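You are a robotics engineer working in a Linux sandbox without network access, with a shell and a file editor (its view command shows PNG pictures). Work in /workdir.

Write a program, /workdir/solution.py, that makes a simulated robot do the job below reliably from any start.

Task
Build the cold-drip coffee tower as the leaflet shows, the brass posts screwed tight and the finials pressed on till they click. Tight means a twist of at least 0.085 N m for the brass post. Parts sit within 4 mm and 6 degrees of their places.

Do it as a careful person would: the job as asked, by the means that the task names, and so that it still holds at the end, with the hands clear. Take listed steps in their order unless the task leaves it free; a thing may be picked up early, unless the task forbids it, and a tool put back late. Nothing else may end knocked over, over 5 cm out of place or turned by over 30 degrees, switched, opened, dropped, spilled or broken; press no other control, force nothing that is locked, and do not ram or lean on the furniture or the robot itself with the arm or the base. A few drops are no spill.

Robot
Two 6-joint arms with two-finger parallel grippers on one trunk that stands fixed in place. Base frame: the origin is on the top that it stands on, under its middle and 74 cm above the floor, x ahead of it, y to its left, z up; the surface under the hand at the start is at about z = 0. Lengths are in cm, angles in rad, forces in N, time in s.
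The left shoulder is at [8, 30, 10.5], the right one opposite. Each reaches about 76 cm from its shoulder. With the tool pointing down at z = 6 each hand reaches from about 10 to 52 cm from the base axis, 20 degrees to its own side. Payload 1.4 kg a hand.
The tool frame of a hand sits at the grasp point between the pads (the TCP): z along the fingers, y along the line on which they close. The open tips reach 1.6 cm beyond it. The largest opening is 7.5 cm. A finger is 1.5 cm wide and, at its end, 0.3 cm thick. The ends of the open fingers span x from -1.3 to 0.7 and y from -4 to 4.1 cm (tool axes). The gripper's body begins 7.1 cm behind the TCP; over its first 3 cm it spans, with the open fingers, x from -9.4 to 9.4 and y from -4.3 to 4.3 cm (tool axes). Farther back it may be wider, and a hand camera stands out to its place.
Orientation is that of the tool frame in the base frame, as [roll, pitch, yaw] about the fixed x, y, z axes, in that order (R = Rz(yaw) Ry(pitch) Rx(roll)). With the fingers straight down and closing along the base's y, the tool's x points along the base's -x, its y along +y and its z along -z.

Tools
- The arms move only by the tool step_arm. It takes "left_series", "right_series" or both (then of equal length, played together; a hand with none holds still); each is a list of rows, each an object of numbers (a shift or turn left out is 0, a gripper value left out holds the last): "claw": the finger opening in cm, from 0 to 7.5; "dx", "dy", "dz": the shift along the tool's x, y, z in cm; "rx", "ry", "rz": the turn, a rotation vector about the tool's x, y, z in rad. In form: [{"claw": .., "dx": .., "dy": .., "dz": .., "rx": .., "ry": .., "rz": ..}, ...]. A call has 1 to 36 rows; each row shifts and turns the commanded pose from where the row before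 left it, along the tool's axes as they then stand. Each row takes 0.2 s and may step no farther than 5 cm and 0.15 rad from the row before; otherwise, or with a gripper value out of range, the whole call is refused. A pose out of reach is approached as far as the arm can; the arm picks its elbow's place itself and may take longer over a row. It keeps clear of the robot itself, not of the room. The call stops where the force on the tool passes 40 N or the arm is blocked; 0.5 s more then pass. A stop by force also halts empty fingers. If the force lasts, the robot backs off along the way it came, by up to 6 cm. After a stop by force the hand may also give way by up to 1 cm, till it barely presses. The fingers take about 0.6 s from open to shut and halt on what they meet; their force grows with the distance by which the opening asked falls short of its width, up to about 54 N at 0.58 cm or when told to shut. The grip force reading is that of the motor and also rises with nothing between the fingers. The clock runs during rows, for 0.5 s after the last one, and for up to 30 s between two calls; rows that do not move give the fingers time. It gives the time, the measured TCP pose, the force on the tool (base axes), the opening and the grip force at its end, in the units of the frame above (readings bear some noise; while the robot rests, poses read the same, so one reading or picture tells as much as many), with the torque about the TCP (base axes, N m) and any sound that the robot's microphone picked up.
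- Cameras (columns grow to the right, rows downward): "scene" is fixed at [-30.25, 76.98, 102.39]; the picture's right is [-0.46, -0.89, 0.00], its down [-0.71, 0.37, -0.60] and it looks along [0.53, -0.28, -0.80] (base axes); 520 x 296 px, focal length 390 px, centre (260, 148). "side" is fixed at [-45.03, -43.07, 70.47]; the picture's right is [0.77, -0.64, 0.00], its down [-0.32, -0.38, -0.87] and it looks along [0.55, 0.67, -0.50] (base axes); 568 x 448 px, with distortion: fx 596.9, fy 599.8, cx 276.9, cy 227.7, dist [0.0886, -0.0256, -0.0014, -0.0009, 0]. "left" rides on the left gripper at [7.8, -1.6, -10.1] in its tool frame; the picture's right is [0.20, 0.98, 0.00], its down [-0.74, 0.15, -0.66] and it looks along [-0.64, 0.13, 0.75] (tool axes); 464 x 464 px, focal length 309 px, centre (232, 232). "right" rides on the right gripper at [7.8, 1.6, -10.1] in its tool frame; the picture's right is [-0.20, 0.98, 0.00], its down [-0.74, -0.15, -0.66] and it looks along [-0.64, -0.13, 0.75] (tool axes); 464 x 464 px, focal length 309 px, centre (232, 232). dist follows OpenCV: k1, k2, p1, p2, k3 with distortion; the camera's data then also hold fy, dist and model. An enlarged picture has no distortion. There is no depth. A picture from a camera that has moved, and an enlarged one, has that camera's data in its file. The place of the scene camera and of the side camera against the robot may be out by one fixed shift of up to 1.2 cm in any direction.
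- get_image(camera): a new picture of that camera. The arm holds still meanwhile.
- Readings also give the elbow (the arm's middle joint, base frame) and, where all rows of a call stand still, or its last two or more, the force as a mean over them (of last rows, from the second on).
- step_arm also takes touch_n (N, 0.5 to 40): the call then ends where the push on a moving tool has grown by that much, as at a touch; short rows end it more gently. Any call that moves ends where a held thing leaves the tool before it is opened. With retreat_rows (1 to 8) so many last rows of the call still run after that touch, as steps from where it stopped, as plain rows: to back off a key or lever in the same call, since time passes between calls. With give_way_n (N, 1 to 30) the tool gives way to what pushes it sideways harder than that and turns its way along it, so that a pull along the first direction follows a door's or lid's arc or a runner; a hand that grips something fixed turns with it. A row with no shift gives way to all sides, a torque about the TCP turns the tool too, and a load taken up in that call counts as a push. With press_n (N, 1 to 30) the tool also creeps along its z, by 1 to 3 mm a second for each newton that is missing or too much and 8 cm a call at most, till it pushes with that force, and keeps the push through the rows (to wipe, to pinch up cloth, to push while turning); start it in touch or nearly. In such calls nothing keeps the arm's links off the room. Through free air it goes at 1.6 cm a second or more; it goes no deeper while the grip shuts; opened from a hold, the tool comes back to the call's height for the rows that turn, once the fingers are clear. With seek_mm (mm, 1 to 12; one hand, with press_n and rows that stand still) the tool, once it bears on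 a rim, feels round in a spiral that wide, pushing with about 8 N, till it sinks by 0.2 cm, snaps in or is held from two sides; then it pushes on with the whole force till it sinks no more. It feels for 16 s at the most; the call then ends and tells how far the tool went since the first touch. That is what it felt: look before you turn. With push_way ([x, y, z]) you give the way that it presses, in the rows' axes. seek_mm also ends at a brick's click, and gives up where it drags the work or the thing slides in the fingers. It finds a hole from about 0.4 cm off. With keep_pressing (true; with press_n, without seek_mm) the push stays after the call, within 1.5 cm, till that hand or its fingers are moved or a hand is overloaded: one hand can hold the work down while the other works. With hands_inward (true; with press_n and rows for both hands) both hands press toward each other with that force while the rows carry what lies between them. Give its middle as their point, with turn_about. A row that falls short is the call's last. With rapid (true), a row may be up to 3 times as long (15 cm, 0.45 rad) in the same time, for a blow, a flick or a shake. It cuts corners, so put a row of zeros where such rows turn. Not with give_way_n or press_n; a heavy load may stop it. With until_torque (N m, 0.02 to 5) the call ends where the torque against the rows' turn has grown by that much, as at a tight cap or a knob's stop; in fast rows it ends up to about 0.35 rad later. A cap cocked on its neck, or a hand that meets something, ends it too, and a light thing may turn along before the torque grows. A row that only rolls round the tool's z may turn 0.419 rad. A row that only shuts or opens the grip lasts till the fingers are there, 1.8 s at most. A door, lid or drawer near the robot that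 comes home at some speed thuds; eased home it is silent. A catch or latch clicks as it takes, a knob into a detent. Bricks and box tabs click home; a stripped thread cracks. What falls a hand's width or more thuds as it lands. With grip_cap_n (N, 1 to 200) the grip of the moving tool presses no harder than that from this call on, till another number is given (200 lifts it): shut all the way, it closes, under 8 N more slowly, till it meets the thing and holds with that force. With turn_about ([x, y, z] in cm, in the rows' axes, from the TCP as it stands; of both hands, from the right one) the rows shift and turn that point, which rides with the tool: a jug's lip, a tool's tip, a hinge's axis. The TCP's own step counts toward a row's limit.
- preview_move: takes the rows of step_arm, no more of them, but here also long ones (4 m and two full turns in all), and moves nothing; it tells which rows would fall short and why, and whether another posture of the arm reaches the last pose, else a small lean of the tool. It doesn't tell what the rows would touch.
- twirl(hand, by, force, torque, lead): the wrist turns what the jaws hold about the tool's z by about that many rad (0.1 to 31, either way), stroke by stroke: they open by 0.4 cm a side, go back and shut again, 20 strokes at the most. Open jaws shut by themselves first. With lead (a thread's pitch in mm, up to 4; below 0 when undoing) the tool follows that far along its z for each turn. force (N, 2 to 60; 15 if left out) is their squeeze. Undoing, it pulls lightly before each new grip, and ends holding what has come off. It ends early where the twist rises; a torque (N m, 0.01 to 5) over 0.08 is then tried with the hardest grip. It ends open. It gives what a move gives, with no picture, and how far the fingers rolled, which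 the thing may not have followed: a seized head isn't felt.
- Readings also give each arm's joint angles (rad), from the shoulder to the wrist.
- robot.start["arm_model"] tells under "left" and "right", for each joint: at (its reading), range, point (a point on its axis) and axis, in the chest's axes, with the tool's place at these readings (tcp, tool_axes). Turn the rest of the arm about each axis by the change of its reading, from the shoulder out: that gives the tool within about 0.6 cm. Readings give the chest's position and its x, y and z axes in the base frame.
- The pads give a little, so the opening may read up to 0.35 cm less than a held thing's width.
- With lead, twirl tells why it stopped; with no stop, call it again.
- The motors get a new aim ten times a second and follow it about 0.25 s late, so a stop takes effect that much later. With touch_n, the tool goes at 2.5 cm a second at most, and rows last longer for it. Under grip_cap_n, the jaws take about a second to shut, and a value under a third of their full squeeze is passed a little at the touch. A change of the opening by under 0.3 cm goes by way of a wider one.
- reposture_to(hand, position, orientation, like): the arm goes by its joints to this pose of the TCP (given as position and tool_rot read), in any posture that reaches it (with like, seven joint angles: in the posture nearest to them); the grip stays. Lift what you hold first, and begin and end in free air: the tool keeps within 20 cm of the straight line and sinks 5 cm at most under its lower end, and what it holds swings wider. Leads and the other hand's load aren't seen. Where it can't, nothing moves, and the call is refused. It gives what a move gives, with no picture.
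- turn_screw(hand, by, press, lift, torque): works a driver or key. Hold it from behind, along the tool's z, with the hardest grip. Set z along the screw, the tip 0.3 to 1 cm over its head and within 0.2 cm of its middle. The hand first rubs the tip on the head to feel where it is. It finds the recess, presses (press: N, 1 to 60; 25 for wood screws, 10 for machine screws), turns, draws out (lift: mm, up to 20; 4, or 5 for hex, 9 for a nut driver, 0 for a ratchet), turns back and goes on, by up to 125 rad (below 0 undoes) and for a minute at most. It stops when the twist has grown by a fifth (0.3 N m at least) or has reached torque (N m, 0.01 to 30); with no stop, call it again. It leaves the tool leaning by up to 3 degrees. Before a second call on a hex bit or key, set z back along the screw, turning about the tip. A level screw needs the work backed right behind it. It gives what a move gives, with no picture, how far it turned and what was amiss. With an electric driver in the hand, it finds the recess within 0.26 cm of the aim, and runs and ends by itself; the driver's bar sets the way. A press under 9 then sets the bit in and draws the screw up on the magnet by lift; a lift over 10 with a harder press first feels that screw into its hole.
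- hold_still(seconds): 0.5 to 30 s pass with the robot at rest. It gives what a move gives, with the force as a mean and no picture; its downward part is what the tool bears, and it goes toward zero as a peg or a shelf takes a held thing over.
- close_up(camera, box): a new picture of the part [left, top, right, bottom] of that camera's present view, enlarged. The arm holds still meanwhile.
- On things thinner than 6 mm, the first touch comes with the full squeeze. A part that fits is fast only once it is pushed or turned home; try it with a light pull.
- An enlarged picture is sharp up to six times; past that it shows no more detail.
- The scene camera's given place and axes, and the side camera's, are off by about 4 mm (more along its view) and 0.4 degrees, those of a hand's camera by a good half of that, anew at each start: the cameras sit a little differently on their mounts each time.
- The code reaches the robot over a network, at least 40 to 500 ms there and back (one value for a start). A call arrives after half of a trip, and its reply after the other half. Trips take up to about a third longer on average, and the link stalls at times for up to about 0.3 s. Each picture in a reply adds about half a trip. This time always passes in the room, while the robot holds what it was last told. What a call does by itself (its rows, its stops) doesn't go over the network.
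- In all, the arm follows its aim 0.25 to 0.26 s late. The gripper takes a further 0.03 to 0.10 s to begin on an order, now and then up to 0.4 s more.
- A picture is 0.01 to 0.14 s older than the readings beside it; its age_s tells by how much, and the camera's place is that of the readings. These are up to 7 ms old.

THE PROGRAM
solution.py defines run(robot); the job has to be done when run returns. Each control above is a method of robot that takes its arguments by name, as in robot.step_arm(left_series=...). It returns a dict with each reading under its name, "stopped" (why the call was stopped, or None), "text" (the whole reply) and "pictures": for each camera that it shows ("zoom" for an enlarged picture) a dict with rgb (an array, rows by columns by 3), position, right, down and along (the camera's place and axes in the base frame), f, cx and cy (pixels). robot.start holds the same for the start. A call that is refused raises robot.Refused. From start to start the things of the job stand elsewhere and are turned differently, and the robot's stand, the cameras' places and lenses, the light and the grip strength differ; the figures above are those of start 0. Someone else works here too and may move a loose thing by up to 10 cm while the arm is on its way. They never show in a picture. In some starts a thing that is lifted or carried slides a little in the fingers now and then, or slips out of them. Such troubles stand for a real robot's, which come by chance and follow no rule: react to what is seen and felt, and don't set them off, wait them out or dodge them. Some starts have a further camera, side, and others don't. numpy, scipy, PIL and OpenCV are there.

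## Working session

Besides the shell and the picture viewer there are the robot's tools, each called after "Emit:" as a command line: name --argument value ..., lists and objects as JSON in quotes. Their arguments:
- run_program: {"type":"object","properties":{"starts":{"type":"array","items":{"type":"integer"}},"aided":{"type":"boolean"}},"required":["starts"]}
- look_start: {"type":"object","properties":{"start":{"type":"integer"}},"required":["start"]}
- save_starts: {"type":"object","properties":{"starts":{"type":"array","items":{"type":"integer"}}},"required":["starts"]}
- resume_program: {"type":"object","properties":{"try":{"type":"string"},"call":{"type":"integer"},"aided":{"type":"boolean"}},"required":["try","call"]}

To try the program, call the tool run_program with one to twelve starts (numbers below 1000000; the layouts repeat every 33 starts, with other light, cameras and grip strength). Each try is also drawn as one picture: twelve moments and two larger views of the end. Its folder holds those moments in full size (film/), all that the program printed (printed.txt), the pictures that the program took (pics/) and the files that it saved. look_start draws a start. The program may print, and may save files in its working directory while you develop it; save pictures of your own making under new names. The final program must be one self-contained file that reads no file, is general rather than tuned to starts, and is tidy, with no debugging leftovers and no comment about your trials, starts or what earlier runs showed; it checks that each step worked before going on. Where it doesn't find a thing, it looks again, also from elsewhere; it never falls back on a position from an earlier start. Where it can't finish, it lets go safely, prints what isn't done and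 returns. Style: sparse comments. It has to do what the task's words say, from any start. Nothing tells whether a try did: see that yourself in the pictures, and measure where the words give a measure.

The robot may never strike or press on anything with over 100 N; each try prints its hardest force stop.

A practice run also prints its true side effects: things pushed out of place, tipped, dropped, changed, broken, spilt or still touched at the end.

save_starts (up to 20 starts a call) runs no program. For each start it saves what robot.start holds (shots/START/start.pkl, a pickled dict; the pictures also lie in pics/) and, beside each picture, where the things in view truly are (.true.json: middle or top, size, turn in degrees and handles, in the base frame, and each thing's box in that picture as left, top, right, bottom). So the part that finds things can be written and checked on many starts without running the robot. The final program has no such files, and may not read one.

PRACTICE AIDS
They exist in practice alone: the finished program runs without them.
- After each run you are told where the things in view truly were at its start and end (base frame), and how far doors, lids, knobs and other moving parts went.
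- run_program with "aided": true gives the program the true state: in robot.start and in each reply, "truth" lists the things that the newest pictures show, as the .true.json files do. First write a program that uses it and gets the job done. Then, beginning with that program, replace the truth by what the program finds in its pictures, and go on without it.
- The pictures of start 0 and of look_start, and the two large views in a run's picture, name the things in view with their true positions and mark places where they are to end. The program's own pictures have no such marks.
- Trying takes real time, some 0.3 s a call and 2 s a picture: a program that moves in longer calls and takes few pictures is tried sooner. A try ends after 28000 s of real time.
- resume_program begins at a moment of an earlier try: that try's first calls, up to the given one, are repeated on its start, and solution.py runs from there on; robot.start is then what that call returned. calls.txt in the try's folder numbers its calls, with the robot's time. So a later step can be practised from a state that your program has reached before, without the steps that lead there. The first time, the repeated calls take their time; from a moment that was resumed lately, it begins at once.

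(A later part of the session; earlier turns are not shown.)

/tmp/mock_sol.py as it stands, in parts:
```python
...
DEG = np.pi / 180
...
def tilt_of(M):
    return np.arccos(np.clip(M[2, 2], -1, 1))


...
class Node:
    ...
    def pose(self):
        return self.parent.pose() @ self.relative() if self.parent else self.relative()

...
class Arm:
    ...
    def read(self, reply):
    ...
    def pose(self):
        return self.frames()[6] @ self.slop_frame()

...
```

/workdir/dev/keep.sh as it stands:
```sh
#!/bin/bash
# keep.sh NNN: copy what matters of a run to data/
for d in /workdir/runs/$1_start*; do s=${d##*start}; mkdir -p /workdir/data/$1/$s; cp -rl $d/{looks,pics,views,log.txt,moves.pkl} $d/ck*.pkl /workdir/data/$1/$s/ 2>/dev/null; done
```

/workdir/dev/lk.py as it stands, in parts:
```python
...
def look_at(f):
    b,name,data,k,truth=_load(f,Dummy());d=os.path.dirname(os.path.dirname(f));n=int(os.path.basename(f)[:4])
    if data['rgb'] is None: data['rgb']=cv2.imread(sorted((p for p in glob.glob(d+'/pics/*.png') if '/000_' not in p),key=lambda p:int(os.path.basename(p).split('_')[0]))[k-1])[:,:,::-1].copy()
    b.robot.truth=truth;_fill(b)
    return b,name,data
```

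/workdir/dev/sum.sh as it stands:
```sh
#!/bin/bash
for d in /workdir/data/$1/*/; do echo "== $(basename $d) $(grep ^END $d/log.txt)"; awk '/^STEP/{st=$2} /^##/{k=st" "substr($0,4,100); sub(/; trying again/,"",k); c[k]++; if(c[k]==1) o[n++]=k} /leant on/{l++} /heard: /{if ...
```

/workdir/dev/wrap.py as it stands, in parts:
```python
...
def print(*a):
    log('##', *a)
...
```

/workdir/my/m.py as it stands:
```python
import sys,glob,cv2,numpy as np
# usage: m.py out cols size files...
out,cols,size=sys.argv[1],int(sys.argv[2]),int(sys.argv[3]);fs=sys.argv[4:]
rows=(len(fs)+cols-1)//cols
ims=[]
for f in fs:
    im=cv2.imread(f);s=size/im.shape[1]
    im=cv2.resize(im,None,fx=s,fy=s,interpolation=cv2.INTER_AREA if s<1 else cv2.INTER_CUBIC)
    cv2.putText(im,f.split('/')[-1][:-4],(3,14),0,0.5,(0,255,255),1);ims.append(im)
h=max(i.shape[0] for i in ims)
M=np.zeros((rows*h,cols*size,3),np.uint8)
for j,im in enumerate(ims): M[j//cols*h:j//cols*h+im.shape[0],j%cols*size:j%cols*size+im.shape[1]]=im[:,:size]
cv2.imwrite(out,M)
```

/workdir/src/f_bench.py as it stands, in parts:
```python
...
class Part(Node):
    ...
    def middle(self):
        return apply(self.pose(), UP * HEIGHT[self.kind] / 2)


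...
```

```bash
cd /workdir; dev/keep.sh 034; dev/sum.sh 034; grep -H INJECT data/034/*/log.txt | cut -c10-90; f=""; for s in 113 138 200 204 209 207; do f="$f $(ls data/034/$s/views/*.jpg | tail -3 | head -2)"; done; python my/m.py my/a.jpg 4 440 $f
```

```text
== 113 END 2 calls 211 t 548.9 cpu 153
   1x 0 the brass slipped out of the fingers
   3x 0 no way to carry the brass
   4x 1 no way to carry the brass
   15x 2 no way to carry the brass
== 138 END 2 calls 189 t 545.4 cpu 96
   1x 1 the brass slipped out of the fingers
   3x 1 no way to carry the brass
   15x 2 no way to carry the brass
== 200 END 2 calls 278 t 724.9 cpu 148
   3x 0 the brass slipped out of the fingers
   1x 0 the brass has to be taken in another way
   3x 1 no way to carry the brass
   1x 1 the brass has to be taken in another way
   15x 2 no way to carry the brass
== 201 END 3 calls 270 t 660.3 cpu 51
   1x 0 the brass slipped out of the fingers
   1x 0 no way to carry the brass
== 202 END 3 calls 261 t 723.3 cpu 57
   1x 0 the brass slipped out of the fingers
== 203 END 3 calls 252 t 635.6 cpu 50
   1x 0 the brass slipped out of the fingers
== 204 END 2 calls 178 t 479.3 cpu 84
   1x 2 the brass slipped out of the fingers
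   14x 2 no way to carry the brass
== 205 END 3 calls 224 t 538.1 cpu 42
   1x 1 the brass slipped out of the fingers
   leant 0  [1 thud]
== 206 END 3 calls 240 t 540.4 cpu 45
   1x 1 the brass slipped out of the fingers
== 207 END 3 calls 354 t 778.5 cpu 91
   1x 0 the brass slipped out of the fingers
   1x 0 a pose is out of the left arm's reach
   2x 0 the brass has to be taken anew
   1x 2 the brass is not where it was
   leant 0  [0 thud]
== 209 END 2 calls 190 t 489.4 cpu 96
   1x 2 the brass slipped out of the fingers
   14x 2 no way to carry the brass
== 210 END 3 calls 252 t 587.8 cpu 45
   1x 0 the brass slipped out of the fingers
113/log.txt:INJECT brass [42.07 16.91  9.42] u 1.00
138/log.txt:INJECT brass [29.22 59.17  9.19] u 0.00
200/log.txt:INJECT brass [41.47 17.    9.31] u 1.00
201/log.txt:INJECT brass [ 41.92 -13.16   9.38] u 1.00
202/log.txt:INJECT brass [22.64 10.17  9.17] u 0.00
203/log.txt:INJECT brass [32.34  2.91  9.42] u 0.00
204/log.txt:INJECT brass [29.29 64.8   9.23] u 0.00
205/log.txt:INJECT brass [34.36 47.97 10.01] u 0.67
206/log.txt:INJECT brass [28.31 50.98  9.04] u 0.00
207/log.txt:INJECT brass [25.66 45.14  9.29] u 0.00
209/log.txt:INJECT brass [31.14 12.01  9.33] u 0.00
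210/log.txt:INJECT brass [42.5  16.85  9.33] u 1.00
```

View /workdir/my/a.jpg

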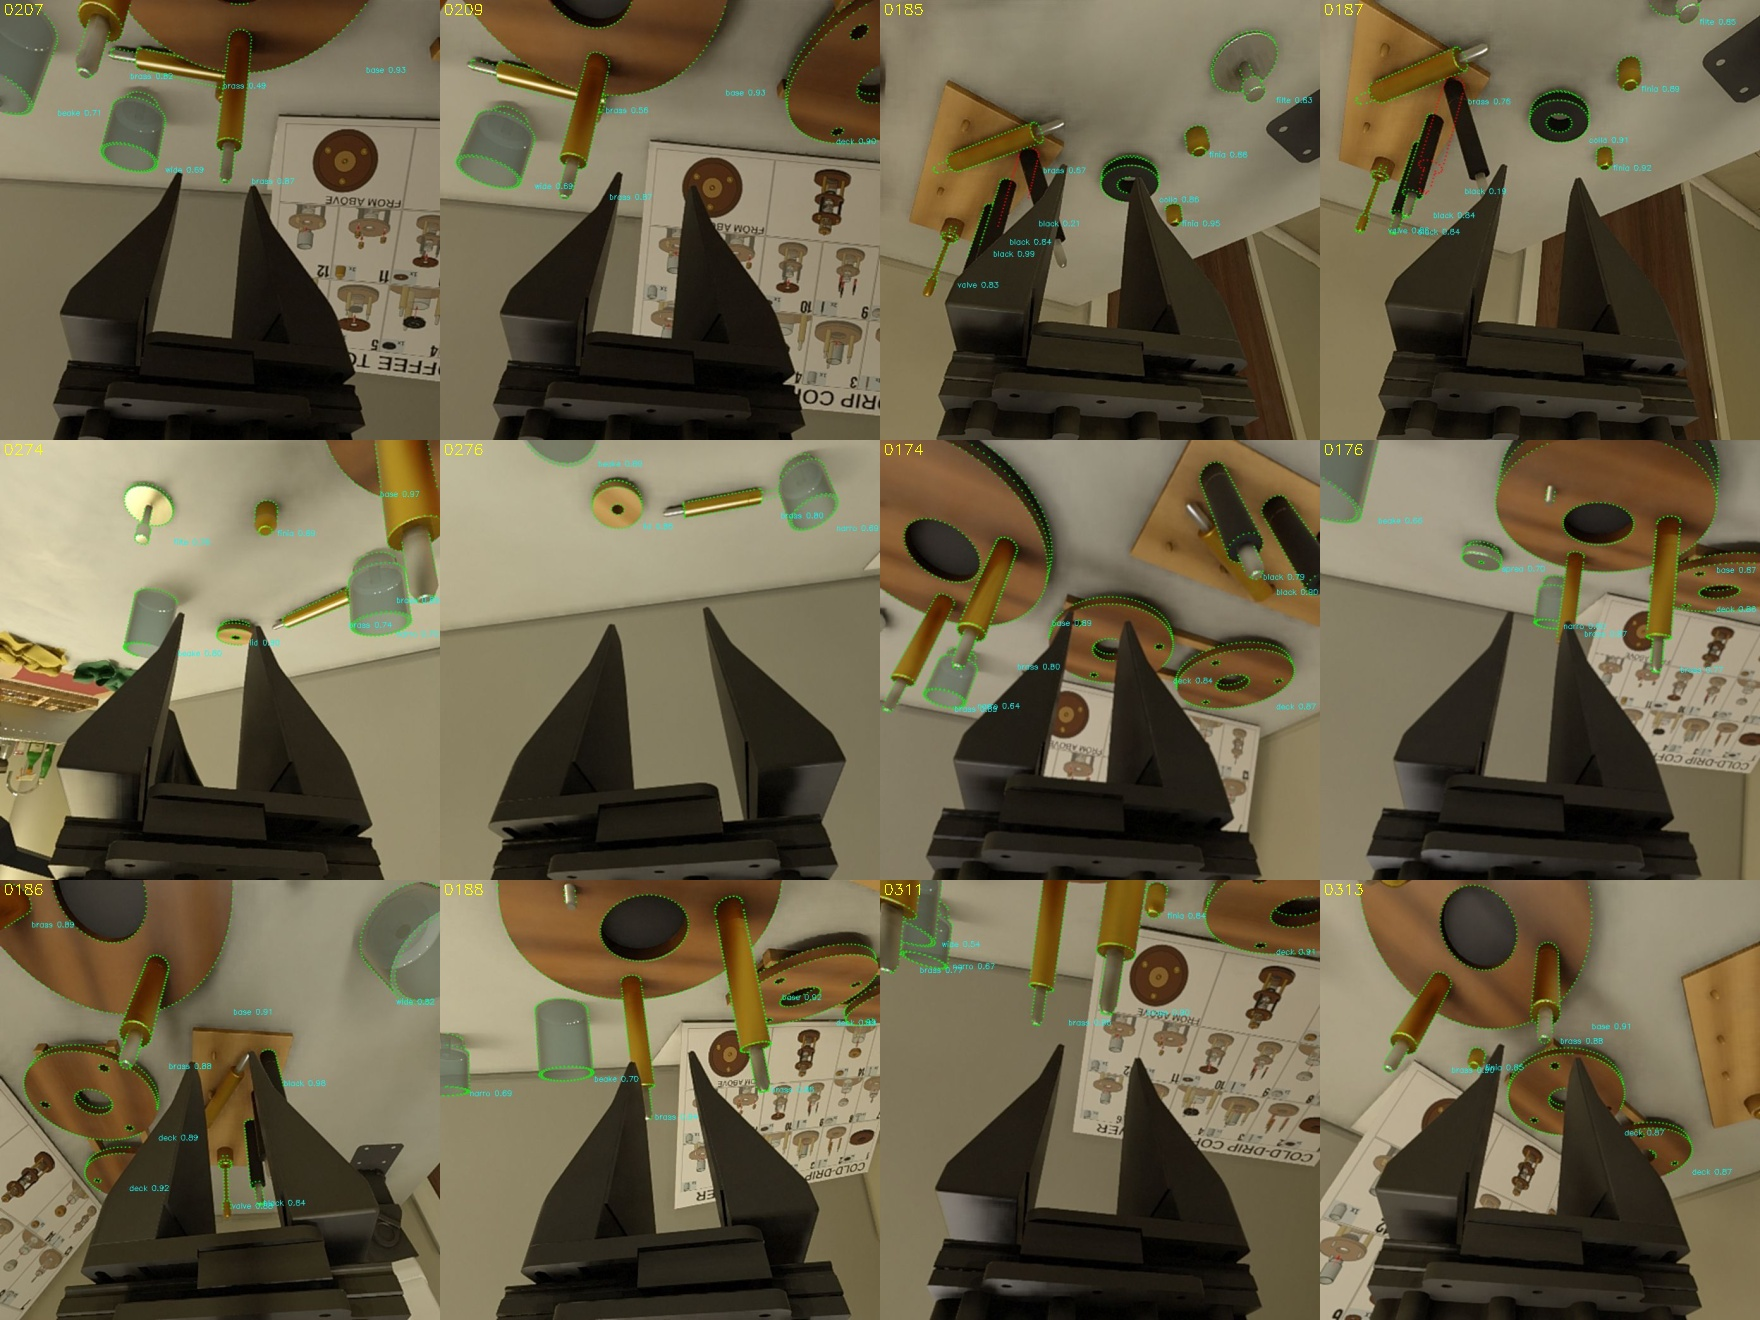

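```bash
cd /workdir; for f in data/027/33 data/027/36 data/029/46 data/034/200 data/034/113; do grep -B4 "slipped out" $f/log.txt | grep -E "step|> set_down|INJECT" | cut -c1-170; echo; done; head -3 runs/031_start99/calls.txt | cut -c1-200; grep -l "slipped\|hangs" runs/031_start*/printed.txt; grep -h -B2 -i "left the tool" runs/031_start*/calls.txt | cut -c1-200 | head -20
```

```text
   81 t174 step l n8   [18.86, 49.86, 9.13] F [0.3, 1.3, 2.4] Tz 0.03 w 4.06 0.1  
   82 t175 step l n1 claw 0.0 {'grip_cap_n': 200} [18.85, 49.89, 9.13] F [0.5, 0.3, 2.3] Tz 0.05 w 1.63 53.6  
   83 t178 step l n7   [18.91, 49.8, 17.4] F [0.4, 0.3, 1.8] Tz -0.01 w 0.0 31.3 stopped in row 7 (left hand): the held thing left the tool; the commanded pose is now the

   396 t905 step r n7   [21.37, 9.51, 19.11] F [-2.2, -3.9, -3.3] Tz 0.0 w 1.57 56.3  
 > set_down St(r black h30 lean28 cost0.5 at [33.77 -8.16 12.62])
   397 t908 step r n8   [32.73, -7.0, 27.76] F [-0.1, -0.4, 1.7] Tz -0.02 w 0.0 35.8 stopped in row 8 (right hand): the held thing left the tool; the commanded pose is no

   443 t833 step l n4   [37.14, 77.01, 3.69] F [0.8, 3.2, 0.3] Tz 0.06 w 7.49 0.1  
   444 t835 step l n1 claw 0.0 {'grip_cap_n': 200} [37.25, 77.01, 3.69] F [0.0, 0.4, 1.6] Tz 0.04 w 4.96 58.6  
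   445 t837 step l n6   [37.55, 77.02, 11.88] F [-5.2, -7.7, -2.4] Tz -0.05 w 0.01 45.5 stopped in row 6 (left hand): the held thing left the tool; the commanded pose is 
   455 t853 step l n4   [40.41, 69.77, 3.65] F [0.1, -0.8, 1.8] Tz -0.02 w 7.47 0.2  
   456 t855 step l n1 claw 0.0 {'grip_cap_n': 200} [40.44, 69.78, 3.65] F [0.7, 1.1, 4.1] Tz 0.05 w 4.87 59.1  
   457 t857 step l n6   [40.74, 69.66, 11.64] F [-3.2, -5.1, -1.9] Tz 0.0 w 0.0 41.3 stopped in row 6 (left hand): the held thing left the tool; the commanded pose is now
   571 t1049 step l n7   [10.22, 43.0, 11.42] F [-0.9, -0.2, -1.8] Tz 0.03 w 1.67 59.0  
 > set_down St(l finial h-91 lean-0 cost2.9 at [11.6 -7.2  0. ])
   572 t1052 step l n26   [21.66, 36.48, 19.83] F [0.8, 0.4, 1.8] Tz 0.0 w 0.0 45.9 stopped in row 10 (left hand): the held thing left the tool; the commanded pose is now
   629 t1155 step l n6   [12.89, 18.15, 6.21] F [1.0, -1.2, 1.8] Tz 0.0 w 7.45 0.1  
   630 t1157 step l n1 claw 0.0 {'grip_cap_n': 25} [12.9, 18.16, 6.11] F [-1.6, 0.7, 1.2] Tz 0.0 w 5.75 23.0  
   631 t1159 step l n7   [13.07, 18.3, 15.22] F [-0.1, -2.0, 2.3] Tz 0.01 w 2.97 0.0 stopped in row 7 (left hand): the held thing left the tool; the commanded pose is now

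INJECT brass [41.47 17.    9.31] u 1.00
   33 t58 step l n1 claw 2.4  [41.41, 17.19, 17.21] F [0.2, -0.3, 0.7] Tz -0.04 w 2.42 0.0  
   62 t123 step l n8   [27.45, 37.23, 8.3] F [2.0, 0.1, 1.9] Tz -0.01 w 4.12 0.0  
   63 t125 step l n1 claw 0.0 {'grip_cap_n': 200} [27.44, 37.25, 8.33] F [3.0, 0.9, 1.8] Tz 0.05 w 1.62 53.9  
   64 t127 step l n7   [27.62, 37.23, 16.53] F [1.0, -0.5, 1.9] Tz -0.04 w 0.03 30.0 stopped in row 7 (left hand): the held thing left the tool; the commanded pose is now
   93 t195 step r n2   [40.63, -7.49, 1.94] F [4.4, 2.1, -0.9] Tz 0.04 w 4.09 0.1  
   94 t197 step r n1 claw 0.0 {'grip_cap_n': 200} [40.65, -7.56, 1.93] F [0.0, -0.4, 0.0] Tz 0.04 w 1.58 53.8  
   95 t199 step r n7   [40.75, -7.72, 11.08] F [-1.4, -0.2, -1.0] Tz -0.05 w 0.01 33.6  

INJECT brass [42.07 16.91  9.42] u 1.00
   30 t53 step l n1 claw 2.4  [41.83, 16.49, 17.96] F [-2.6, 1.4, -1.4] Tz 0.03 w 2.42 0.1  

1 1.5 s step_arm
2 3.1 s step_arm
3 3.4 s close_up
runs/031_start101/printed.txt
runs/031_start120/printed.txt
runs/031_start123/printed.txt
```

```bash
cd /workdir; export OMP_NUM_THREADS=1; python - <<'E'
exec(open('dev/lk.py').read())
for s in (204,209,200,113,138):
    b,name,data=look_at(sorted(glob.glob(f'data/034/{s}/looks/*.pkl'))[-1])
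    print(s,[(p.state,p.middle().round(1),round(tilt_of(p.pose())/DEG)) for p in b.parts if p.kind=='brass'])
E
grep -v "step [lr]" data/034/204/log.txt | grep -A22 INJECT | cut -c1-220
```

```text
204 [('built', array([42.2, 36.9,  8.3]), 0), ('built', array([34. , 41.7,  8.3]), 0), ('loose', array([34. , 41.7,  8.3]), 0)]
209 [('built', array([ 41.9, -12.9,   8.3]), 0), ('built', array([33.7, -8.2,  8.3]), 0), ('loose', array([33.7, -8.2,  8.3]), 0)]
200 [('built', array([41.7, 17.1,  8.3]), 0), ('loose', array([51.6, -2.3,  0.8]), 90), ('built', array([33.5, 12.2,  8.3]), 0)]
113 [('loose', array([45.5, 10.9,  1.4]), 99), ('built', array([42.1, 16.9,  8.3]), 0), ('built', array([33.8, 12.2,  8.3]), 0)]
138 [('built', array([42.1, 36.7,  8.3]), 0), ('loose', array([27.5, 55.6,  1.7]), 90), ('built', array([33.9, 41.6,  8.3]), 0)]
INJECT brass [29.29 64.8   9.23] u 0.00
   140 t372 hold r n0  {'seconds': 1.5} [16.75, 2.93, 18.5] F [0.0, 0.5, -0.2] Tz 0.0 w 7.52 0.0  
 > lose Part(brass [29.29 64.72  9.22] tilt 0.2)
## the brass slipped out of the fingers; trying again
 > peek   
   142 look left f309 cpu4.5 deckL:0.85/18 deckL:0.90/93 blackL:0.87/67 blackL:0.88/100 blackL:0.92/68 MISSING brass
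 > peek   
   144 look left f309 cpu4.3 baseB:0.88/53 deckL:0.83/83 deckL:0.85/44 collaL:0.90/44 narroL:0.53/52 brassB:0.90/60 brassB:0.77/100 blackL:0.79/100 blackL:0.84/100 blackL:0.85/100 valveL:0.77/49 MISSING brass
 > peek   
   146 look left f309 cpu6.8 baseB:0.87/28 deckL:0.87/100 deckL:0.88/64 collaL:0.91/50 brassB:0.82/100 blackL:0.88/89 blackL:0.86/92 blackL:0.82/100 valveL:0.78/24 
 > peek   None 60 [ 0.83  0.27 -0.49]
   148 look left f309 cpu0.4 baseB:0.86/49 deckL:0.89/67 deckL:0.85/21 collaL:0.93/100 filteL:0.68/65 finiaL:0.86/100 finiaL:0.94/45 brassB:0.90/15 brassB:0.85/100 brassL:0.84/100 blackL:0.99/19 
 > carry Place(brass [33.95 41.64  2.47]) Place(brass [33.89 32.1   2.72])
 > plan Place(brass [33.95 41.64  2.47]) Place(brass [33.89 32.1   2.72])
 > peek   None 45 None
   150 look left f309 cpu0.3 baseB:0.88/59 deckL:0.84/48 deckL:0.86/48 collaL:0.92/100 finiaL:0.76/100 brassB:0.92/26 brassB:0.80/100 brassL:0.79/100 blackL:0.82/56 blackL:0.79/36 blackL:0.93/34 
## no way to carry the brass; trying again
 > carry Place(brass [33.97 41.64  2.46]) Place(brass [33.91 32.1   2.72])
 > plan Place(brass [33.97 41.64  2.46]) Place(brass [33.91 32.1   2.72])
 > peek   None 45 None
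   152 look left f309 cpu0.4 baseB:0.89/51 deckL:0.91/94 deckL:0.89/68 narroL:0.62/88 spreaL:0.70/100 brassB:0.83/84 brassB:0.82/100 brassL:0.81/100 blackL:0.76/54 
## no way to carry the brass; trying again
 > carry Place(brass [33.97 41.65  2.45]) Place(brass [33.91 32.11  2.72])
```

```bash
cd /workdir && wc -l src/*.py && ls && ls dev data
```

```text
   338 src/a_geom.py
   262 src/b_est.py
   131 src/c_arm.py
   155 src/d_see.py
   195 src/e_plan.py
   603 src/f_bench.py
   166 src/g_grip.py
   560 src/h_job.py
  2410 total
data
dev
final_031.py
my
pics
runs
shots
solution.py
src
src_bak_022
src_bak_023
src_bak_024
src_bak_026
src_bak_028
src_bak_030
src_bak_033
start0
data:
014_start15
015_start1
015_start13
015_start17
015_start19
015_start21
015_start23
015_start27
015_start3
015_start30
015_start4
015_start6
015_start7
020
022
023
024
026
027
029
033
034
prev.pkl
real_refused.pkl

dev:
axis.py
ba.py
ba1.py
ba2.py
base.py
bias.py
cal.py
ctx.sh
ed.py
exp1.py
exp2.py
exp3.py
exp4.py
exp5.py
exp6.py
exp7.py
filt.py
final.py
geo.json
geo.py
keep.sh
lib1.py
lie_eval.py
lk.py
mk.py
mock.py
mock0.py
mock_lie.py
mocks.sh
moved.py
moved_risk.py
off.py
probe_self.py
selffit.py
shape.py
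slide_eval.py
slides.py
stack.py
studs.py
sum.sh
tight.py
tour1.py
tour2.py
tour3.py
tour4.py
tour5.py
tour6.py
valve.py
wrap.py
zoom.py
```

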